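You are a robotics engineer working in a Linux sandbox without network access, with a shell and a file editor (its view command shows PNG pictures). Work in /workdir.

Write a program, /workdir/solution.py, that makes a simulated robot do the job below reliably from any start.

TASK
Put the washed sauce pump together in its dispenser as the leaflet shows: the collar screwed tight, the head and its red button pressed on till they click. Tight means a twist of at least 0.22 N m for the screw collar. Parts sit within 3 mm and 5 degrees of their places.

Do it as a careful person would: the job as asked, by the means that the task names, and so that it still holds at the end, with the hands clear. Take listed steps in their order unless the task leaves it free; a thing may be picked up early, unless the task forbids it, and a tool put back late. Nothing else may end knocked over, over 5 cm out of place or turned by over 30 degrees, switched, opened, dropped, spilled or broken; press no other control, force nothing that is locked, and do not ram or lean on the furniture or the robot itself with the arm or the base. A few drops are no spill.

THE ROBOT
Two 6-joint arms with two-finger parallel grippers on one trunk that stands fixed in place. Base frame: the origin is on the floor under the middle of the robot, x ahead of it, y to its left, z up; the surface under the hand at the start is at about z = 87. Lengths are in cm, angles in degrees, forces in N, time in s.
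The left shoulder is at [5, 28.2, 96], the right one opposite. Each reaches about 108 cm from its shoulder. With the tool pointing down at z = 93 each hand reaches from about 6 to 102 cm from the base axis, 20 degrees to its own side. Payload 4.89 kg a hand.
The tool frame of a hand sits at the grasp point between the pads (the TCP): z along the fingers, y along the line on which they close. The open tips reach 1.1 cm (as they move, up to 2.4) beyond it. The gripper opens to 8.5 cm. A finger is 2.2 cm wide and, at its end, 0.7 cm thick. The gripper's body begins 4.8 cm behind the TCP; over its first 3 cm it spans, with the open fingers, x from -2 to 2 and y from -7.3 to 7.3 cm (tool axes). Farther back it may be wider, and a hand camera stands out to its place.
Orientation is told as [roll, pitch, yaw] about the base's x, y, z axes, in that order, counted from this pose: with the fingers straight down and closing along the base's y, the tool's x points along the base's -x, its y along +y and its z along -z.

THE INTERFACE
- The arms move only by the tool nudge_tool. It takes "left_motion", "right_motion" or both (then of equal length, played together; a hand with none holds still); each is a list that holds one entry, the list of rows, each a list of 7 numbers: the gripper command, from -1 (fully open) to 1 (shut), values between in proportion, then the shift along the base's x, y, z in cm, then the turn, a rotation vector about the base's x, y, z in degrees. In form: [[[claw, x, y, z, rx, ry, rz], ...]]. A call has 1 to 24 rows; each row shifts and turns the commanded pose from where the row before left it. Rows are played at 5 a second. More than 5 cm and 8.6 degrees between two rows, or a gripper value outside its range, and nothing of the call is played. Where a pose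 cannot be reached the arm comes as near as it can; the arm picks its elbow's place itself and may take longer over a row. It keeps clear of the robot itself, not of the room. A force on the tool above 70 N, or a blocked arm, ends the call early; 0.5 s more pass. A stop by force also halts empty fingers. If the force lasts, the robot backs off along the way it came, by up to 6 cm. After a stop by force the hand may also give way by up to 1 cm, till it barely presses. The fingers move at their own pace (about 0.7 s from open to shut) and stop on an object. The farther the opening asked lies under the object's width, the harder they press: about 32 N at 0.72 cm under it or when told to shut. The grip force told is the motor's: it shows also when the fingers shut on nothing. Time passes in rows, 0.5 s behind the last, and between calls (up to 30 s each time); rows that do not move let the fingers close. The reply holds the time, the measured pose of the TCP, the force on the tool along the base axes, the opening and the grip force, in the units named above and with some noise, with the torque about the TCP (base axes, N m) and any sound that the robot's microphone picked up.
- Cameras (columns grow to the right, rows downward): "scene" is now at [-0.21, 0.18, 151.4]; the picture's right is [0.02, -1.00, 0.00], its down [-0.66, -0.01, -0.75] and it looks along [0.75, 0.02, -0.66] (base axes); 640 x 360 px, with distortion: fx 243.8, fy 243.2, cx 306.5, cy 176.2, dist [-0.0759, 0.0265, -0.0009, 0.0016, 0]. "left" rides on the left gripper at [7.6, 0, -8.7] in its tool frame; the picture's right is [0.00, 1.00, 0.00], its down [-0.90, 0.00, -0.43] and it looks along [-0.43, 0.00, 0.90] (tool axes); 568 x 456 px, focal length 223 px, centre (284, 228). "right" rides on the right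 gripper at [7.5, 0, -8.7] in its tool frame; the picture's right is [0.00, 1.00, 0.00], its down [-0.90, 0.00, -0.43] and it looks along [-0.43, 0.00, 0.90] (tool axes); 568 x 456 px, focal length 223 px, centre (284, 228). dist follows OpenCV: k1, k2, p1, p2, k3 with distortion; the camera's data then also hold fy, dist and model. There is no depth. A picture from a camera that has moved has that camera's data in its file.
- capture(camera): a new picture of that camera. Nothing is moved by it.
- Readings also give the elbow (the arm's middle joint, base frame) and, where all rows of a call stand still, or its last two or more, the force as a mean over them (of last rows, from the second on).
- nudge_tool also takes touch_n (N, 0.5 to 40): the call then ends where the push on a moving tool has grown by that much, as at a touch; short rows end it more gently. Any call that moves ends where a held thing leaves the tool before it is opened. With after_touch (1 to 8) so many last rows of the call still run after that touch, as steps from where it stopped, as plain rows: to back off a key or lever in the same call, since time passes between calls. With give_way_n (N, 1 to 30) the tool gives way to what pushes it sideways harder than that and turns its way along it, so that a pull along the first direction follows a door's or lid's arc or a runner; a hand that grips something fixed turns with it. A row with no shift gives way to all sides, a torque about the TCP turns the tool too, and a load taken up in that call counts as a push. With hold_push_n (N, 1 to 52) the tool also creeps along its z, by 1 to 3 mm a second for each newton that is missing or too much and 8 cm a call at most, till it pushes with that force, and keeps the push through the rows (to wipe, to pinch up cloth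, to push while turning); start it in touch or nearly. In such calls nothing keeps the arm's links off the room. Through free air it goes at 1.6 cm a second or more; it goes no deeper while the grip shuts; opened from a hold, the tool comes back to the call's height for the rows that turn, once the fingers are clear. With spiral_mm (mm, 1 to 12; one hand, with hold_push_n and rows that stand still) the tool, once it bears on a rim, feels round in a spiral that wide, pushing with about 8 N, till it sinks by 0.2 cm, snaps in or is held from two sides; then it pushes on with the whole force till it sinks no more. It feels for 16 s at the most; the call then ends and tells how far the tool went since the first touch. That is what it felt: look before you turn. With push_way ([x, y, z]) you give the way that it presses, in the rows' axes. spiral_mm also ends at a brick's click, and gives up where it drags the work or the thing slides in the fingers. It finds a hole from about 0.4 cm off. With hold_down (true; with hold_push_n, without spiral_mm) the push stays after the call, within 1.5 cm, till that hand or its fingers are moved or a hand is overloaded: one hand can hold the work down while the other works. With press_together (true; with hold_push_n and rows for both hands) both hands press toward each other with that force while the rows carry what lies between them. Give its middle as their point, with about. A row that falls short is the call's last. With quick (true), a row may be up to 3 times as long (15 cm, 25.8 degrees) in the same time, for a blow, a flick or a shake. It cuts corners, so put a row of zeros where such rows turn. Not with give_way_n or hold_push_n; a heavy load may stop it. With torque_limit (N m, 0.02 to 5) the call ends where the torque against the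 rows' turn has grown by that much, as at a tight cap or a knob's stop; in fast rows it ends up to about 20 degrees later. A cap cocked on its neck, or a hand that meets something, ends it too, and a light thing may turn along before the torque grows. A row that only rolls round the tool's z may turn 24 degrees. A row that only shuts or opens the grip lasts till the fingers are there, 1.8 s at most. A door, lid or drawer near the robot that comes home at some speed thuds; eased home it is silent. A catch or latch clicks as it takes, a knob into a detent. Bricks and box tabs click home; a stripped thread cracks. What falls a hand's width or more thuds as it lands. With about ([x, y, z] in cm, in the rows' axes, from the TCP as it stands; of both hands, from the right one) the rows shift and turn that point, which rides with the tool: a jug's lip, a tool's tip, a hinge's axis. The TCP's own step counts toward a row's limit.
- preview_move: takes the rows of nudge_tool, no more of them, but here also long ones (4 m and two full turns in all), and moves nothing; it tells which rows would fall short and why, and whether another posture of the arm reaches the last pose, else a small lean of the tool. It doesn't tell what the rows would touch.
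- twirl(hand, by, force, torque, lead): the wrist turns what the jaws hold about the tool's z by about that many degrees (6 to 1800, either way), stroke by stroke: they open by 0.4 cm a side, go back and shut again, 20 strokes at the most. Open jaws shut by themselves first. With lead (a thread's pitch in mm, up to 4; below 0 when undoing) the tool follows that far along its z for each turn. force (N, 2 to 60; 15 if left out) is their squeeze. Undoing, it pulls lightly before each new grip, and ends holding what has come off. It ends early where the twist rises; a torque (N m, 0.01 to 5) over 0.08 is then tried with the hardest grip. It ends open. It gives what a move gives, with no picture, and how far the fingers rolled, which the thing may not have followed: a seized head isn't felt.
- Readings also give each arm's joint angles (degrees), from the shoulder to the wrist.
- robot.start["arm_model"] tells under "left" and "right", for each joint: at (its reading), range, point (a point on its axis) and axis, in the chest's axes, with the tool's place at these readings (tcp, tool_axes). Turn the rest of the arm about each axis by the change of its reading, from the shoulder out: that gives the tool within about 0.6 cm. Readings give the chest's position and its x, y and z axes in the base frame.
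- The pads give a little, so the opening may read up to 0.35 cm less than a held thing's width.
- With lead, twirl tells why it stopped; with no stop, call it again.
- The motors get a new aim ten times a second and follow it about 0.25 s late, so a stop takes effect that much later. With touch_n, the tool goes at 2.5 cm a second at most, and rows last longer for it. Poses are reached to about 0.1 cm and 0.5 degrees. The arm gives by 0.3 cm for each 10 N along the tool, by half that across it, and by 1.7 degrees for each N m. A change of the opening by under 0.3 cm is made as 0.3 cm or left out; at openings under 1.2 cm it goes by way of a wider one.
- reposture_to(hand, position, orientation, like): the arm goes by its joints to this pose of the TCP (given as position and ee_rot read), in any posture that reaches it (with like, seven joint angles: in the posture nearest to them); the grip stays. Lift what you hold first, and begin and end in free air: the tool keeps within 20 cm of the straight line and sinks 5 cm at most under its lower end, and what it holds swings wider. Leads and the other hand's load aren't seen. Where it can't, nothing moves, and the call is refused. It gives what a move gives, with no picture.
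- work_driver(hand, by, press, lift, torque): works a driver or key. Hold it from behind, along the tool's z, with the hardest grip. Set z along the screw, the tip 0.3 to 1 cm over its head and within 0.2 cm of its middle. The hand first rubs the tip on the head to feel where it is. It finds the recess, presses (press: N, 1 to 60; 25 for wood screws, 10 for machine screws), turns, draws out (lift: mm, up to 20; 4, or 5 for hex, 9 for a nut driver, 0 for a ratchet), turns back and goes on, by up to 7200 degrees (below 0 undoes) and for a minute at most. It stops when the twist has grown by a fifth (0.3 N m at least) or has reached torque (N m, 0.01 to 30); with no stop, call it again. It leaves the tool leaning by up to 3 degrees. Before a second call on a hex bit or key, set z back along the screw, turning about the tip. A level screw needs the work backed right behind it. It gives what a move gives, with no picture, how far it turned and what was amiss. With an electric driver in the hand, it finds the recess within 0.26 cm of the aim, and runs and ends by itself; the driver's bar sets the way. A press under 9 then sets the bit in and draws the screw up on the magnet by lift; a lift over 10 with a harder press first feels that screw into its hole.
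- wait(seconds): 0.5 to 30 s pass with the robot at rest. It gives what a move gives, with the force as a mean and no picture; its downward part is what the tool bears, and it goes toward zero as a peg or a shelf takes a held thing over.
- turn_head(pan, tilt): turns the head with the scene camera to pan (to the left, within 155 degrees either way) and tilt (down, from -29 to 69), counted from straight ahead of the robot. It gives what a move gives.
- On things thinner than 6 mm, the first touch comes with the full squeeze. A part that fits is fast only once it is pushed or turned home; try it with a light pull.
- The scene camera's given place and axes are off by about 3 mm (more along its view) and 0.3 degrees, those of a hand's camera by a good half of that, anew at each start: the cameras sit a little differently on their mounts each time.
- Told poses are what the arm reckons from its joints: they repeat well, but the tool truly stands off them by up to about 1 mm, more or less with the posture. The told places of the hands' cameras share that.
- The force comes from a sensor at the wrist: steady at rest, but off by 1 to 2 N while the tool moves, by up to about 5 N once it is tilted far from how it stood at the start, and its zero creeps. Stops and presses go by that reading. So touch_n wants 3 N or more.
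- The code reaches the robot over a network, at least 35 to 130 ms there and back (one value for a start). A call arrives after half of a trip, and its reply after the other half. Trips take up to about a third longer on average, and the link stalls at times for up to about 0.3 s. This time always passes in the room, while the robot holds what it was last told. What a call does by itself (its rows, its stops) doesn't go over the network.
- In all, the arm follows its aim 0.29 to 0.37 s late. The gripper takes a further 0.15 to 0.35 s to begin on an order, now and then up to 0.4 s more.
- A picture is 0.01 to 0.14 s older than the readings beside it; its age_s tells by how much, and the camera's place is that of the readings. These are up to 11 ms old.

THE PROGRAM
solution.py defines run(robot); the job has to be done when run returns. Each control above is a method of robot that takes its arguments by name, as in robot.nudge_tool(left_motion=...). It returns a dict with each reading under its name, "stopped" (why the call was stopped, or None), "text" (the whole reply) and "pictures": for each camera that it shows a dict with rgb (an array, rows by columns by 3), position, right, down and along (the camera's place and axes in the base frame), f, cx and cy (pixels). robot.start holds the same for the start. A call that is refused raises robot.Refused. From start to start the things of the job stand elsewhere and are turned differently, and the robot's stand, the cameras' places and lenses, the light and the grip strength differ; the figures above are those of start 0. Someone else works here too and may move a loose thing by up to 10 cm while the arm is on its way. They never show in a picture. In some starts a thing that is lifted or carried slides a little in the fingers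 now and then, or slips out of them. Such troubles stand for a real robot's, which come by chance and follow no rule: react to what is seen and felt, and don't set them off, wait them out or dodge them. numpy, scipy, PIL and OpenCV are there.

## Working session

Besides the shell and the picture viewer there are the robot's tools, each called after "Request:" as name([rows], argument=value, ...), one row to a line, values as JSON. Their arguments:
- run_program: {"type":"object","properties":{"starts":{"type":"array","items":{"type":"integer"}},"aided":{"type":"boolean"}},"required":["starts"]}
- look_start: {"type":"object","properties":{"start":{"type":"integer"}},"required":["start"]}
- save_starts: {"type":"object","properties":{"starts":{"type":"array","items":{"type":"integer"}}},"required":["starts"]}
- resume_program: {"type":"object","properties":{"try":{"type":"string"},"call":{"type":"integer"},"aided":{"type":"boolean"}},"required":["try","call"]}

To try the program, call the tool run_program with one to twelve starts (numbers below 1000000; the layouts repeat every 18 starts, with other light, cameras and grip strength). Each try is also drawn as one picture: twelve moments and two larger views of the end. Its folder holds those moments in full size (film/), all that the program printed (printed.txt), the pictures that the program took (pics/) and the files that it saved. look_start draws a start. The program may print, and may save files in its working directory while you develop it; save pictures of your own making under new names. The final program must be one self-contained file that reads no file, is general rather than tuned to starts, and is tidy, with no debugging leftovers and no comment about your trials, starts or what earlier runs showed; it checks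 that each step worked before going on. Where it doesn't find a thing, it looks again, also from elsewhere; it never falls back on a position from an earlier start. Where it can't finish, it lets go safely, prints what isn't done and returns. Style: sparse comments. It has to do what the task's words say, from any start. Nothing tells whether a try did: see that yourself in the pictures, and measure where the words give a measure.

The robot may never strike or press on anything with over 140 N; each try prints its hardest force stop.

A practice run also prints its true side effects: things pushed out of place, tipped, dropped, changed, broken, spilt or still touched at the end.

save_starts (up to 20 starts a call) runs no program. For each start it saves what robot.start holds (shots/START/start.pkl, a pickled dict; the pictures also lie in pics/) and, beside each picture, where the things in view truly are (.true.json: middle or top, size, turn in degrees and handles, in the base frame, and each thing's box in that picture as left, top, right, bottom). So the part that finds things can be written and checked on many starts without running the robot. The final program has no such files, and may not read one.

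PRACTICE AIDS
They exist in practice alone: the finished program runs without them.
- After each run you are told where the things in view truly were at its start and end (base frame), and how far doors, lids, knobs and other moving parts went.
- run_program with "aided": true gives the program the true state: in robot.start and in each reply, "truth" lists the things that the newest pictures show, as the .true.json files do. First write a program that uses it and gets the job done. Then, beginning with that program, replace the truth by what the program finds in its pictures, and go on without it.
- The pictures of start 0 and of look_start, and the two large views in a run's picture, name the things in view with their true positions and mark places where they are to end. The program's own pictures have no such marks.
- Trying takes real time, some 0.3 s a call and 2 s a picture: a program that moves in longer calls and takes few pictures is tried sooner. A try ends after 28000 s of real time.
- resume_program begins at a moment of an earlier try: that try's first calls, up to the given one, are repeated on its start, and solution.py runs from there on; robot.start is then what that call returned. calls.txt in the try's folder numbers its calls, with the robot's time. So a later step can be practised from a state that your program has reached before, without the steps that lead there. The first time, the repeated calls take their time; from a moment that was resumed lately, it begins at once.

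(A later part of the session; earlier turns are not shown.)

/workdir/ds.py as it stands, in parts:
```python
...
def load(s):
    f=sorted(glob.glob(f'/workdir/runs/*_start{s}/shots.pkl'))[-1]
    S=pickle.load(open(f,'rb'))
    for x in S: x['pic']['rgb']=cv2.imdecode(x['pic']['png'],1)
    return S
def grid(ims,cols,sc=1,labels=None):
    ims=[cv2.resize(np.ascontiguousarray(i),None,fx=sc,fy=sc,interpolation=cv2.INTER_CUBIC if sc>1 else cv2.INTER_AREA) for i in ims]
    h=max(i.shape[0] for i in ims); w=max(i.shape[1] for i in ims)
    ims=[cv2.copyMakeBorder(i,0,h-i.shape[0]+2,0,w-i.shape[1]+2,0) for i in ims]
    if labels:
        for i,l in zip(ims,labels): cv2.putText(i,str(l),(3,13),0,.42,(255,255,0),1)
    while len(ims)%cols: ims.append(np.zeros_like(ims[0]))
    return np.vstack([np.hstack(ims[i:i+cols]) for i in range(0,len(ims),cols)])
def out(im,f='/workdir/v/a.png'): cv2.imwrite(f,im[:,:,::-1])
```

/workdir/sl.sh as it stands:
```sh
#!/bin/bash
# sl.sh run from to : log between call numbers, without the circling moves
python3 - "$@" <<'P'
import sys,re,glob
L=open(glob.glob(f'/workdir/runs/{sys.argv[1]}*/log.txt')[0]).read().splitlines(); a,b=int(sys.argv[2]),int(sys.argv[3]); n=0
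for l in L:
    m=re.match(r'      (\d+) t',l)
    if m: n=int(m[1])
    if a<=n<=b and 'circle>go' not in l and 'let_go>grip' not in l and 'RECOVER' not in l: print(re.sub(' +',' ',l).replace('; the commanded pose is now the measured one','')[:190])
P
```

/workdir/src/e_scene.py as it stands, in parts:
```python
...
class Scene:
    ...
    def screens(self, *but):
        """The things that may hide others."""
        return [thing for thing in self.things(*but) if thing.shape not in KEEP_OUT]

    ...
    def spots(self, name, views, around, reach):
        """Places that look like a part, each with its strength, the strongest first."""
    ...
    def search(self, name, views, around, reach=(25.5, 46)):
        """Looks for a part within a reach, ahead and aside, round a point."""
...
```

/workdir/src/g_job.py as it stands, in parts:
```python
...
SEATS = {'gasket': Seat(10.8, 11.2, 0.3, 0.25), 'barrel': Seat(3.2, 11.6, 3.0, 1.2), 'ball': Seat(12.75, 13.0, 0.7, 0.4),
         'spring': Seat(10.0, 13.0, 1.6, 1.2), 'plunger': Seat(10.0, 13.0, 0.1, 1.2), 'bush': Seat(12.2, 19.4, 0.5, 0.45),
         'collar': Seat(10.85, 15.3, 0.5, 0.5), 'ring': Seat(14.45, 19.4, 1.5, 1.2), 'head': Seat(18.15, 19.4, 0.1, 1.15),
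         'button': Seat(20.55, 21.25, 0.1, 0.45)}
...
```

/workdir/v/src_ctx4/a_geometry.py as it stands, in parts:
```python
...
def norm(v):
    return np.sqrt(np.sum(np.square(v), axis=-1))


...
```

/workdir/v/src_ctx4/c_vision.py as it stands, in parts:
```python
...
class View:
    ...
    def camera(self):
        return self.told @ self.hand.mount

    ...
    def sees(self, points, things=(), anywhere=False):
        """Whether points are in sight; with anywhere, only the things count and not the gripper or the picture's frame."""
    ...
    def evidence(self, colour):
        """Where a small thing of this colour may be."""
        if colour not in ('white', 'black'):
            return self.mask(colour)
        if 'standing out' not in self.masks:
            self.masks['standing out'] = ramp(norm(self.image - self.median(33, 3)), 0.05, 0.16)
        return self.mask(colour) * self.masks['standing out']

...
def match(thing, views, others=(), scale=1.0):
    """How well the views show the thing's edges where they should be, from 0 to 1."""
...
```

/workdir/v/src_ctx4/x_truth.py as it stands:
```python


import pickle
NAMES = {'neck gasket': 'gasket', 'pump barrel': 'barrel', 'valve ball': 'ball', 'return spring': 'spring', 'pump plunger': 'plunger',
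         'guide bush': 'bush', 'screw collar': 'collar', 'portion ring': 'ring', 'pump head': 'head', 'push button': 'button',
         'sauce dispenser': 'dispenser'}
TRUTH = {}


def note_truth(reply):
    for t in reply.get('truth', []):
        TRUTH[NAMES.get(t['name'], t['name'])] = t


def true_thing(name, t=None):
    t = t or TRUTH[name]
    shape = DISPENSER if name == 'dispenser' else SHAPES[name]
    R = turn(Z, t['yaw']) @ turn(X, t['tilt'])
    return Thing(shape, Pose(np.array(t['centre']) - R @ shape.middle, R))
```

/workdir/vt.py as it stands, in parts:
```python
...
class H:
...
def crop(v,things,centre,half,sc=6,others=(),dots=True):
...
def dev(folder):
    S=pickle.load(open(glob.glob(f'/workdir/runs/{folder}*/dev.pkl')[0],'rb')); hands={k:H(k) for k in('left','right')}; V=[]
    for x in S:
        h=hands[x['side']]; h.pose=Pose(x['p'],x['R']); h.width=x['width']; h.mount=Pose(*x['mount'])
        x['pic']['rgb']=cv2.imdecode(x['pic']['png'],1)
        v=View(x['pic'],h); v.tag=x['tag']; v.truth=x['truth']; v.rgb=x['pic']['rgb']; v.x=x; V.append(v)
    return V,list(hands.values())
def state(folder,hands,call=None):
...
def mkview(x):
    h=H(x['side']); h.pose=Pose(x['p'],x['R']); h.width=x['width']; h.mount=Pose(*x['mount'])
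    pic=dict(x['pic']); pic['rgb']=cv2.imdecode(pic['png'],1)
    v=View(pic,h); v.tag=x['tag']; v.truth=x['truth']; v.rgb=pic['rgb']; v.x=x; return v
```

Request:
resume_program(try="026_start119", call=280, aided=true)

```text
start 119: the program ran to its end; ended at 772 s after 53 calls; force stops 0; side effects: none; picture: runs/027_start119/film.png
truly, at the start (base frame, cm): neck gasket middle [61.5, 15.5, 88.7], turned -90.0 degrees; pump barrel middle [68.3, 12.5, 92.7], turned -32.0 degrees; valve ball middle [59.7, 30.7, 87.8], turned -53.0 degrees; return spring middle [55.8, 17.9, 90.0], turned -143.0 degrees; pump plunger middle [70.0, -14.5, 92.5], turned -90.0 degrees; guide bush middle [79.6, -17.1, 87.9], turned 10.0 degrees; portion ring middle [70.6, -34.0, 87.6], turned -32.0 degrees; screw collar middle [61.5, -19.3, 90.1], turned -90.0 degrees; pump head middle [74.9, -23.2, 89.2], turned -4.0 degrees; push button middle [54.1, 8.4, 88.5], turned 14.0 degrees; sanitiser spray trigger middle [81.8, -33.7, 109.5], turned to -0.0 degrees (shut 0.0, open 20.0); sauce dispenser middle [61.0, -0.5, 93.4], turned -90.0 degrees; sauce pump parts board middle [64.0, -0.5, 88.6], turned -90.0 degrees
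truly, at the end (base frame, cm): neck gasket middle [61.0, -0.5, 99.0], turned -118.0 degrees; pump barrel middle [61.0, -0.6, 95.9], turned -47.0 degrees; valve ball middle [61.0, -0.6, 92.2], turned -34.0 degrees; return spring middle [60.9, -0.6, 95.5], turned -163.0 degrees; pump plunger middle [60.9, -0.6, 102.5], turned -69.0 degrees; portion ring middle [70.6, -34.0, 87.6], turned -32.0 degrees; screw collar middle [61.0, -0.6, 100.0], turned -74.0 degrees; pump head middle [74.8, -23.1, 89.3], turned -4.0 degrees; push button middle [54.1, 8.4, 88.5], turned 14.0 degrees; sauce dispenser middle [61.0, -0.6, 93.4], turned -90.0 degrees; sauce pump parts board middle [64.0, -0.5, 88.6], turned -90.0 degrees; steel scourer middle [90.0, -17.5, 89.1]; sanitiser spray middle [85.0, -35.5, 100.5], turned -30.0 degrees; sauce pump leaflet middle [91.1, 9.5, 100.3], turned -94.0 degrees; dinner plate middle [66.0, 60.5, 88.2], turned 180.0 degrees
truly, parts that move: sanitiser spray trigger turns from 0 (shut) to 20 (open) degrees: -0 at the start, -0 to -0 on the way, -0 at the end; detergent pump head slides from 0 (shut) to 18 (open) mm: -0 at the start, -0 to -0 on the way, -0 at the end
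179.9723691480858 {'name': 'sauce dispenser', 'centre': [61.0, -0.6, 93.4], 'size': [11.6, 11.6, 11.2], 'yaw': -90.0, 'tilt': 0, 'foot_top_z': [87.8, 99.0]}
```

```bash
cd /workdir; sed 's/  */ /g; s/_run_code>//' runs/027_start119/log.txt | cut -c1-200 | grep -v 'screw>grip'
```

```text
== screw collar call 0
 1 t644 straddle>go r [ 61.02 -0.67 109.17] [-0. 0. 79.] w 6.71 F [ 0.1 0.5 -0.3] Tz 0.01 
 2 t647 straddle>go r [ 61.04 -0.65 108.13] [ 0. -0. 156.] w 6.71 F [0.1 0.6 0.1] Tz 0.01 
 3 t650 screw>straddle r [ 61.05 -0.65 103.02] [ 0. -0. 156.] w 6.67 F [-0.4 -0.1 0.3] Tz 0.02 
 5 t658 screw r [ 60.95 -0.53 102.92] [ -0. -0. -36.] w 5.42 F [-2.6 3. 8.3] Tz 0.05 
 7 t663 screw r [ 61. -0.65 102.47] [ -0. 0. 156.] w 6.75 F [ 0. 0.6 -0.3] Tz 0.0 
 8 t664 screw r [ 61.03 -0.65 103.06] [ 0. 0. 155.] w 6.75 F [-0.1 -0.2 -0.1] Tz 0.0 
 10 t672 screw r [ 60.98 -0.54 102.9 ] [ 0. 0. -36.] w 5.5 F [-3. 3. 10.] Tz 0.04 
 12 t677 screw r [ 61.08 -0.62 102.41] [ 0. -0. 156.] w 6.67 F [0. 0.4 0.3] Tz 0.02 
 13 t678 screw r [ 60.96 -0.63 103.11] [ -0. -0. 156.] w 6.67 F [ 0.1 0.8 -1.1] Tz 0.0 
 15 t687 screw r [ 61.01 -0.59 102.97] [ -0. -0. -36.] w 5.5 F [ 2.3 0.7 10.1] Tz 0.0 
 17 t692 screw r [ 60.95 -0.59 102.49] [ 0. -0. 156.] w 6.67 F [-0.3 1. 0.3] Tz 0.02 
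 18 t693 screw r [ 61.02 -0.66 103.05] [ 0. -0. 156.] w 6.67 F [ 0.7 0.1 -0.3] Tz 0.0 
 20 t702 screw r [ 60.99 -0.56 102.92] [ -0. -0. -36.] w 5.5 F [-0.1 2.6 10.6] Tz 0.04 
 22 t707 screw r [ 61.03 -0.64 102.45] [ -0. 0. 156.] w 6.67 F [0. 0. 0.] Tz 0.01 
 23 t708 screw r [ 61.02 -0.63 103.04] [ 0. 0. 156.] w 6.67 F [ 0.6 0.5 -0.5] Tz 0.0 
 25 t715 screw r [ 60.99 -0.58 102.91] [ -0. -0. -36.] w 5.5 F [-0.1 1. 10.6] Tz 0.06 
 27 t720 screw r [ 60.99 -0.62 102.42] [ 0. 0. 156.] w 6.67 F [-0.2 0. 0.5] Tz 0.02 
 28 t721 screw r [ 60.99 -0.63 103.06] [ 0. 0. 156.] w 6.67 F [ 0.1 0.5 -0.1] Tz 0.01 
 30 t728 screw r [ 61.02 -0.58 103.01] [-0. -0. 32.] w 5.42 F [0.3 0.4 0.9] Tz -0.13 stopped in row 18 (right hand): the torque grew by the amount asked; the commanded pose is now the measured one 
 31 t730 screw r [ 61.02 -0.58 103. ] [-0. -0. 30.] w 5.42 F [-0.7 -0.8 11.6] Tz 0.13 
 32 t731 screw r [ 61.02 -0.58 103. ] [-0. -0. 29.] w 5.42 F [-0.2 -1. 9.7] Tz 0.15 
 33 t732 screw r [ 61.02 -0.58 103. ] [-0. -0. 28.] w 5.42 F [-0.7 -0.7 9.7] Tz 0.23 
 34 t734 screw r [ 61.02 -0.58 103. ] [-0. -0. 26.] w 5.42 F [-1.3 -0.9 11.9] Tz 0.22 
 35 t735 screw r [ 61.02 -0.58 103. ] [-0. -0. 25.] w 5.42 F [-0.4 -0.5 10.1] Tz 0.3 
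 36 t736 screw r [ 61.02 -0.58 103. ] [-0. -0. 24.] w 5.42 F [-0.9 -0.6 10.3] Tz 0.4 
 37 t738 let_go>grip r [ 61.02 -0.58 103.01] [-0. -0. 23.] w 6.36 F [-0.4 0.5 0.1] Tz 0.02 
 38 t740 screw>let_go r [ 61.04 -0.56 106.91] [-0. -0. 23.] w 6.36 F [ 0.3 -0.1 -0.6] Tz 0.01 
 39 t745 circle>go r [ 61.02 -0.56 111.58] [ 0. -0. -89.] w 8.5 F [ 0. -0.4 -0.3] Tz 0.02 
 41 t749 circle>go r [ 61.02 -0.54 111.54] [-0. 0. 26.] w 8.5 F [0.2 0.2 0.3] Tz 0.01 
 43 t754 circle>go r [ 61.01 -0.54 111.58] [ 0. 0. 141.] w 8.5 F [0.3 0.3 0. ] Tz 0.01 
 dispenser [61.03 -0.66 87.79] [ 0.03 -0.06]
 sits collar True [-0.04 -0. -0.93] tilt 0.1 yaw -14.1 | true [ 0. 0. 100.] tilt 0 yaw -74.0
 45 t760 find_label>go r [ 56.67 8.59 111.56] [ -1. -0. -18.] w 8.5 F [ 0.2 -0.3 0. ] Tz 0.02 
 46 t763 find_label>go r [ 55.5 11.24 102.82] [ -0. -0. -65.] w 8.5 F [-0.9 0.2 0.5] Tz 0.04 
 48 t766 find_label>go r [ 49. 4.24 102.75] [ 0. 0. -22.] w 8.5 F [0.3 0.6 0.2] Tz 0.02 
 50 t769 find_label>go r [ 48.94 -5.56 102.76] [-0. 0. 22.] w 8.5 F [0. 0.6 0. ] Tz 0.02 
 52 t772 find_label>go r [ 55.54 -12.5 102.78] [ 0. -0. 65.] w 8.5 F [0.4 0.8 0.2] Tz 0.01 
 label 179.9723691480858 board -0.027630851914219743
```

```bash
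cd /workdir; ./sl.sh 026_start118 536 728 | grep -v 'go [lr] \|put_on\|dispenser\|go>park' | cut -c1-150 | head -60; grep -h 'search head\|track head\|plan head' runs/026_start114/log.txt | cut -c1-140
```

```text
 536 t1326 fit>pick_up r [60.52 -0.53 94.46] [ -0. 0. -28.] w 3.0 F [ 0.6 -0.2 0.1] Tz -0.01 
DROP button call 538 [-0. 0. 26.]
 539 t1335 go>grip r [ 66.03 -10.31 114.2 ] [ 0. 0. 15.] w 0.0 F [ 0.2 -0.4 0.8] Tz 0.01 
 TROUBLE it slipped out of the fingers
 sits button False [-0.28 0.47 0.54] tilt 5.1 yaw -13.1 | true [ -0.2 0.5 109.5] tilt 20 yaw -47.0
 plan button right cost 0.18 final True lean 5/0 open 5.00 hold [0. 0. 2.67]
 track button True [ 65.83 -9.91 109.44] 0.62 err [ 0.03 -0.01 -0.06] tilt 11.0/20
 plan button right cost 0.37 final True lean 11/0 open 5.00 hold [0. 0. 2.67]
 556 t1373 fit>pick_up r [ 66.09 -10.16 111.47] [ 9. 6. 11.] w 5.0 F [ 0.4 0.9 -0.1] Tz 0.03 
 557 t1375 pick_up>grip r [ 66.08 -10.21 111.47] [10. 5. 10.] w 3.0 F [0.2 1.6 2.2] Tz 0.02 
 558 t1376 fit>pick_up r [ 66.09 -10.25 115.45] [10. 5. 10.] w 2.92 F [ 0.3 1.3 -0.7] Tz 0.01 
 load button m 0.22>0.33 before err [ 0.1 -0.09 0.09] tilt 0.1/33 after err [ 0.13 -0.02 0.11] tilt 0.5/33 w 2.92 disp 0.62
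SLID button call 560 before err [ 0.1 -0.09 0.09] tilt 0.1/33 after err [ 0.13 -0.02 0.11] tilt 0.5/33
 load button m 0.29>0.31 before err [ 0.15 -0.07 0.06] tilt 0.3/34 after err [ 0.15 -0.05 0.06] tilt 0.9/34 w 2.92 disp 0.59
SLID button call 595 before err [ 0.15 -0.07 0.06] tilt 0.3/34 after err [ 0.15 -0.05 0.06] tilt 0.9/34
 TROUBLE it does not go on
 load button m 0.01>0.01 before err [0.23 0.15 0.32] tilt 0.2/88 after err [0.23 0.15 0.32] tilt 0.2/88 w 1.36 disp 0.23
SLID button call 631 before err [0.23 0.15 0.32] tilt 0.2/88 after err [0.23 0.15 0.32] tilt 0.2/88
 632 t1522 recover>set_down r [ 49.09 -10.64 90.86] [ 0. 1. 20.] w 1.36 F [1.2 0.6 1.5] Tz 0.01 TOUCH 
 plan button right cost 0.02 final True lean 0/0 open 5.00 hold [0. 0. 2.67]
 track button False None None 
 TROUBLE it is no longer where it was seen
 search button [ 49.08 -10.56 111. ] True [ 48.88 -10.62 88.4 ] 0.52 err [ 0.08 0.08 -0.1 ] tilt 90.3/90
 track button True [ 48.84 -10.64 88.56] 0.61 err [0.04 0.06 0.06] tilt 91.0/90
 plan button right cost 3.79 final True lean 61/30 open 5.00 hold [-0.18 0.88 2.59]
 track button True [ 48.84 -10.64 88.55] 0.6 err [0.04 0.06 0.05] tilt 90.2/90
 plan button right cost 3.73 final True lean 60/30 open 5.00 hold [-0.32 0.84 2.59]
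 664 t1596 fit>pick_up r [48.06 -8.88 89.49] [ 1. 60. 112.] w 5.04 F [ 4.2 -2.2 1.8] Tz -0.32 
 665 t1598 pick_up>grip r [48.11 -8.8 89.48] [ 0. 60. 112.] w 2.96 F [ 4.1 -2.1 2.2] Tz -0.32 
 666 t1600 fit>pick_up r [48.08 -8.86 93.44] [ 0. 60. 112.] w 2.96 F [ 4.7 -1.5 1. ] Tz -0.44 
 TROUBLE it slipped out of the fingers
 search button [ 50.53 -12.91 111. ] True [ 57.14 -20.43 88.48] 0.79 err [ 0.04 -0.03 -0.02] tilt 0.0/0
 track button True [ 57.12 -20.41 88.48] 0.77 err [ 0.02 -0.01 -0.02] tilt 0.0/0
 plan button right cost 0.00 final True lean 0/0 open 5.00 hold [0. 0. 2.67]
 track button True [ 57.12 -20.4 88.48] 0.77 err [ 0.02 -0. -0.02] tilt 0.0/0
 plan button right cost 0.01 final True lean 0/0 open 5.00 hold [0. 0. 2.67]
 693 t1659 fit>pick_up r [ 57.2 -20.37 90.48] [0. 0. 5.] w 5.04 F [1.1 0.2 0. ] Tz 0.01 
 694 t1661 pick_up>grip r [ 57.2 -20.37 90.49] [0. 0. 5.] w 2.96 F [1.5 0.4 0. ] Tz 0.01 
 695 t1663 fit>pick_up r [ 57.12 -20.37 94.54] [0. 0. 5.] w 2.96 F [0.3 1.1 0. ] Tz 0.01 
 load button m 0.49>0.53 before err [ 0.05 0.04 -0. ] tilt 0.3/1 after err [ 0.09 0.06 -0. ] tilt 0.5/1 w 2.96 disp 0.46
 STOP button 0.21
 710 t1695 press_held>press_held r [ 65.99 -10.54 111.21] [-0. 0. 15.] w 2.96 F [0. 1.3 4.4] Tz 0.03 
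 711 t1696 press_held>press_held r [ 65.98 -10.48 111.16] [-0. 0. 15.] w 2.96 F [0.4 1.4 8.3] Tz 0.04 
 712 t1697 press_held>press_held r [ 65.96 -10.48 111.04] [-0. -0. 15.] w 2.96 F [ 0.4 1.8 11.5] Tz 0.0 ['heard: snap']
 713 t1698 press_held>press_held r [ 65.96 -10.52 111.05] [ 0. 0. 15.] w 2.96 F [0.5 3. 3.4] Tz 0.01 
 sits button True [-0.09 0.02 0.05] tilt 0.4 yaw 1.4 | true [ 0. 0.1 109. ] tilt 1 yaw 28.0
== press button call 721
== check head call 721
 sits head True [-0.09 0.02 -0.01] tilt 1.0 yaw -102.5 | true [ -0.6 -2.6 107.5] tilt 1 yaw -102.0
== withdraw hands call 727
 728 t1733 withdraw>park r [ 37.93 -47.99 120. ] [ 0. 0. -35.] w 8.52 F [1.8 0. 0.5] Tz -0.01 
  search head [67.68  4.44 87.8 ] True [ 57.91 -13.87  89.35] 0.59 err [0.01 0.13 0.05] tilt 0.0/0
  plan head right cost 0.29 final True lean 0/0 open 5.40 hold [0.   0.   2.95]
  track head True [ 57.9  -13.88  89.35] 0.67 err [-0.    0.02  0.05] tilt 0.0/0
  plan head right cost 0.29 final True lean 0/0 open 5.40 hold [0.   0.   2.95]
  search head [ 65.94   4.67 111.  ] False None None 
  search head [67.54  4.6  87.8 ] False None None 
  search head [52.54  4.59 87.8 ] False None None 
  search head [37.54  4.59 87.8 ] False None None 
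  search head [ 65.94   4.67 111.  ] False None None 
  search head [67.54  4.6  87.8 ] False None None 
  search head [52.54  4.59 87.8 ] False None None 
  search head [37.54  4.59 87.8 ] True [38.57 -6.21 88.16] 0.51 err [-0.03  0.19 -0.04] tilt 96.1/95
  track head True [38.56 -6.26 88.16] 0.48 err [-0.04  0.14 -0.04] tilt 95.7/95
  plan head right cost 4.87 final True lean 56/40 open 5.40 hold [-0.36 -1.36  3.81]
  track head True [38.56 -6.24 88.16] 0.5 err [-0.04  0.16 -0.04] tilt 95.7/95
  plan head right cost 4.87 final True lean 56/40 open 5.40 hold [-0.36 -1.36  3.81]
```

```bash
cd /workdir; cat > t20.py <<'E'
from vt import *
S=pickle.load(open('/workdir/runs/026_start114/dev.pkl','rb'))
sv=[x for x in S if x['why']=='survey' and x['tag']=='head']
print([x['call'] for x in sv])
hands=[H('left'),H('right')]
sc=state('026_start114',hands,400); sc.loose.pop('head',None)
true=np.array([38.6,-6.4,88.2]); ims=[]
for k in range(0,len(sv),12):
    V=[mkview(x) for x in sv[k:k+12]]
    ahead=(3,-12,-27)[k//12%3]
    sp=sc.spots('head',V,sc.board.pose@[ahead-1.5,0,0],(25.5,46))
    print(ahead,[(round(float(norm((s-true)[:2])),1),round(float(w),2)) for s,w in sp])
    if k in (12,24):
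        for v in sorted([v for v in V if v.sees(true[None])[0]],key=lambda v:norm(v.camera.p-true))[:6]:
            ims.append(crop(v,[],true,60,2))
            rgb=v.rgb; v.rgb=(np.dstack([v.evidence('white')]*3)*255).astype(np.uint8); ims.append(crop(v,[],true,60,2)); v.rgb=rgb
out(grid(ims,6))
E
python3 t20.py
```

```text
[413, 415, 417, 419, 421, 423, 427, 429, 431, 433, 435, 437, 439, 441, 443, 445, 447, 449, 452, 454, 456, 458, 460, 462, 464, 466, 468, 470, 472, 474, 477, 479, 481, 483, 485, 487, 505, 507, 509, 511, 513, 515, 518, 520, 522, 524, 526, 528, 530, 532, 534, 536, 538, 540, 543, 545, 547, 549, 551, 553, 555, 557, 559, 561, 563, 565, 568, 570, 572, 574, 576, 578]
3 [(57.4, 0.31), (46.5, 0.3), (18.0, 0.29), (36.9, 0.25), (76.2, 0.21), (40.0, 0.2), (20.3, 0.19), (33.8, 0.19)]
-12 [(51.3, 0.35), (13.8, 0.34), (19.9, 0.33), (6.6, 0.3), (35.4, 0.3), (1.5, 0.29), (28.5, 0.29), (42.4, 0.24)]
-27 [(7.3, 0.44), (2.3, 0.41), (41.5, 0.4), (55.4, 0.4), (35.6, 0.37), (13.8, 0.37), (26.6, 0.35), (30.8, 0.34)]
3 [(57.4, 0.31), (46.7, 0.3), (18.0, 0.29), (36.7, 0.23), (76.0, 0.2), (40.0, 0.2), (20.2, 0.19), (31.8, 0.19)]
-12 [(51.3, 0.35), (13.8, 0.33), (20.2, 0.32), (28.5, 0.29), (6.6, 0.29), (1.3, 0.27), (35.4, 0.26), (42.7, 0.25)]
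-27 [(7.2, 0.44), (41.5, 0.41), (2.4, 0.4), (55.4, 0.4), (35.6, 0.37), (13.6, 0.36), (26.6, 0.36), (30.8, 0.33)]
```

View /workdir/v/a.png

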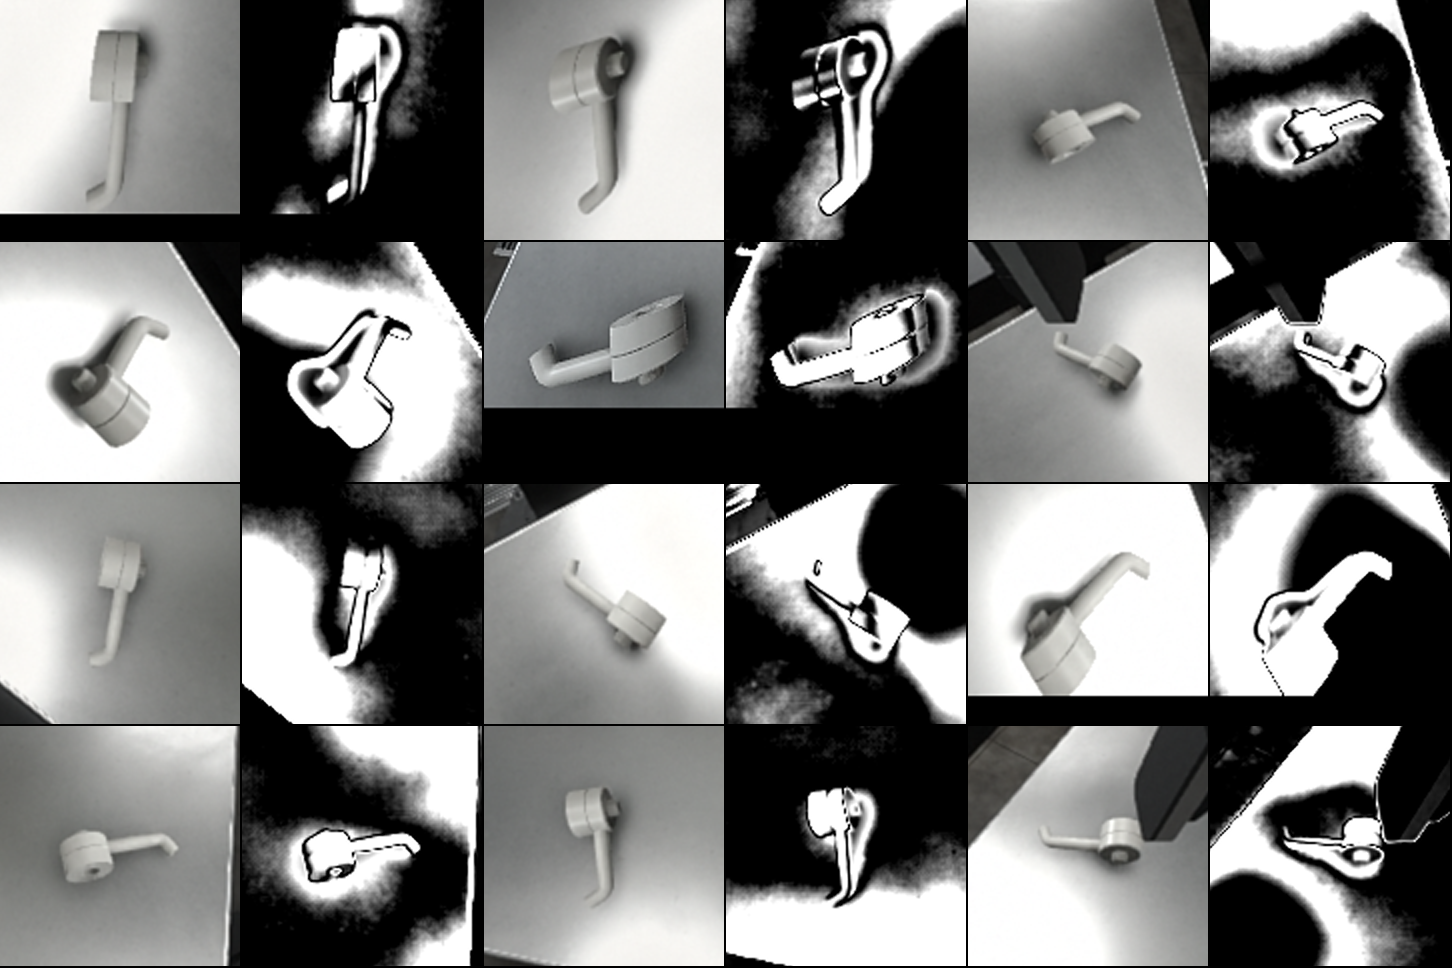

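```bash
cd /workdir; cat > mk_search.py <<'E'
from vt import *
import os
os.makedirs('/workdir/v/se',exist_ok=True)
for d in sorted(sum([glob.glob(f'/workdir/runs/{a}_*') for a in sys.argv[1:]],[])):
    run=d.split('/')[-1]; S=pickle.load(open(d+'/dev.pkl','rb')); groups=[]
    for i,x in enumerate(S):
        if x['why'] in('survey','search') and x['tag'] in SEATS:
            if groups and groups[-1][-1] is S[i-1] and S[i-1]['why']==x['why'] and len(groups[-1])<(12 if x['why']=='survey' else 3): groups[-1].append(x)
            else: groups.append([x])
    n=0
    for g in groups:
        name=g[0]['tag']; t=g[-1]['truth'].get(name)
        if not t or sum(name in x['seen'] for x in g)<2: continue
        mid=np.mean([x['p'] for x in g],0); c=np.array(t['centre']); reach=(25.5,46) if g[0]['why']=='survey' else (14,14)
        if np.any(np.abs(c-mid)[:2]>np.array(reach)-1.5) or c[2]<87: continue
        pickle.dump(dict(run=run,name=name,t=t,mid=mid,reach=reach,g=g),open(f'/workdir/v/se/{name}_{run}_{g[0]["call"]}.pkl','wb')); n+=1
E
python3 mk_search.py 020 021 022 025 026; ls v/se | cut -d_ -f1 | sort | uniq -c | tr '\n' ' '; cat > t21.py <<'E'
from vt import *
import multiprocessing as mp
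def one(f):
    D=pickle.load(open(f,'rb')); name=D['name']; V=[mkview(x) for x in D['g']]
    sc=state(D['run'],[H('left'),H('right')],D['g'][0]['call']); sc.loose.pop(name,None); sc.fitted.pop(name,None)
    c=np.array(D['t']['centre']); t=time.time()
    sp=sc.spots(name,V,D['mid'],D['reach'])
    ok=sc.search(name,V,D['mid'],D['reach']); p=sc.loose.get(name)
    d=[norm((s-c)[:2]) for s,w in sp]; k=int(np.argmin(d)) if d else -1
    good=ok and norm(p.middle-c)<0.6
    return good,f"{f.split('/')[-1][:-4]} n{len(V)} z {c[2]} tilt {D['t']['tilt']} rank {k} d {d[k] if d else 0:.1f} {'OK' if good else 'WRONG' if ok else 'MISS'} {p and (round(match(p,V,sc.screens(p)),2),round(p.pose.tilt))} {time.time()-t:.0f}s"
if __name__=='__main__':
    fs=sorted(sum([glob.glob(f'/workdir/v/se/{n}*') for n in sys.argv[2:]],[]))
    r=mp.Pool(2).map(one,fs,1)
    for g,l in r:
        if not g or sys.argv[1]=='all': print(l)
    print(sum(g for g,l in r),'of',len(r))
E
OMP_NUM_THREADS=1 timeout 560 python3 t21.py all head barrel collar
```

```text
      3 ball       4 barrel       8 bush       5 button       7 collar       8 gasket      23 head       4 plunger       8 ring      10 spring barrel_020_start6_77 n3 z 92.7 tilt 0 rank 0 d 0.3 OK (np.float64(0.64), 0) 0s
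barrel_022_start101_82 n3 z 92.7 tilt 2 rank 1 d 1.3 OK (np.float64(0.68), 0) 0s
barrel_022_start102_83 n3 z 92.7 tilt 2 rank 6 d 1.3 OK (np.float64(0.68), 0) 1s
barrel_025_start106_116 n3 z 92.7 tilt 0 rank 1 d 0.6 OK (np.float64(0.74), 0) 1s
collar_021_start2_195 n3 z 90.1 tilt 0 rank 0 d 0.1 OK (np.float64(0.64), 0) 0s
collar_022_start100_270 n3 z 90.1 tilt 0 rank 0 d 0.4 OK (np.float64(0.52), 0) 1s
collar_022_start103_287 n3 z 90.1 tilt 0 rank 0 d 0.5 OK (np.float64(0.6), 0) 0s
collar_025_start111_246 n3 z 90.6 tilt 90 rank 0 d 0.3 OK (np.float64(0.5), 91) 0s
collar_026_start115_267 n3 z 90.1 tilt 0 rank 0 d 0.1 OK (np.float64(0.64), 0) 0s
collar_026_start117_272 n3 z 90.1 tilt 0 rank 0 d 0.2 OK (np.float64(0.68), 0) 0s
collar_026_start118_265 n12 z 89.7 tilt 90 rank 0 d 0.6 OK (np.float64(0.61), 90) 1s
head_022_start101_408 n12 z 88.1 tilt 148 rank 0 d 1.9 WRONG (np.float64(0.36), 30) 14s
head_022_start101_469 n3 z 88.2 tilt 95 rank 3 d 1.1 MISS None 10s
head_022_start101_504 n3 z 88.2 tilt 95 rank 1 d 2.1 OK (np.float64(0.42), 95) 8s
head_022_start101_584 n3 z 88.2 tilt 95 rank 1 d 1.2 MISS None 12s
head_022_start101_590 n12 z 88.2 tilt 95 rank 5 d 2.7 OK (np.float64(0.4), 94) 12s
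head_022_start103_443 n3 z 89.3 tilt 0 rank 1 d 2.2 OK (np.float64(0.78), 0) 2s
head_022_start104_462 n12 z 88.5 tilt 0 rank 0 d 4.3 OK (np.float64(0.36), 39) 14s
head_022_start104_531 n12 z 88.5 tilt 0 rank 0 d 4.3 OK (np.float64(0.35), 41) 11s
head_022_start104_600 n12 z 88.5 tilt 0 rank 0 d 4.2 OK (np.float64(0.36), 35) 14s
head_022_start104_670 n12 z 88.5 tilt 0 rank 0 d 4.3 OK (np.float64(0.35), 41) 14s
head_022_start104_738 n12 z 88.5 tilt 0 rank 0 d 4.3 MISS None 13s
head_022_start104_807 n12 z 88.5 tilt 0 rank 0 d 4.3 OK (np.float64(0.36), 39) 12s
head_022_start105_402 n3 z 89.3 tilt 0 rank 3 d 2.3 OK (np.float64(0.78), 0) 2s
head_025_start111_417 n3 z 89.3 tilt 0 rank 3 d 2.4 OK (np.float64(0.77), 0) 3s
head_026_start113_491 n3 z 89.3 tilt 0 rank 2 d 2.2 OK (np.float64(0.74), 0) 1s
head_026_start114_439 n12 z 88.2 tilt 95 rank 5 d 1.5 MISS None 13s
head_026_start114_464 n12 z 88.2 tilt 95 rank 1 d 2.4 MISS None 15s
head_026_start114_530 n12 z 88.2 tilt 95 rank 5 d 1.3 MISS None 13s
head_026_start114_555 n12 z 88.2 tilt 95 rank 2 d 2.4 OK (np.float64(0.51), 96) 16s
head_026_start115_418 n3 z 89.3 tilt 0 rank 2 d 2.1 OK (np.float64(0.78), 0) 2s
head_026_start116_490 n3 z 89.3 tilt 0 rank 3 d 2.3 OK (np.float64(0.77), 0) 4s
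head_026_start117_507 n12 z 88.2 tilt 95 rank 5 d 1.7 OK (np.float64(0.41), 96) 13s
head_026_start118_480 n3 z 89.3 tilt 0 rank 3 d 2.4 OK (np.float64(0.79), 0) 3s
27 of 34
```

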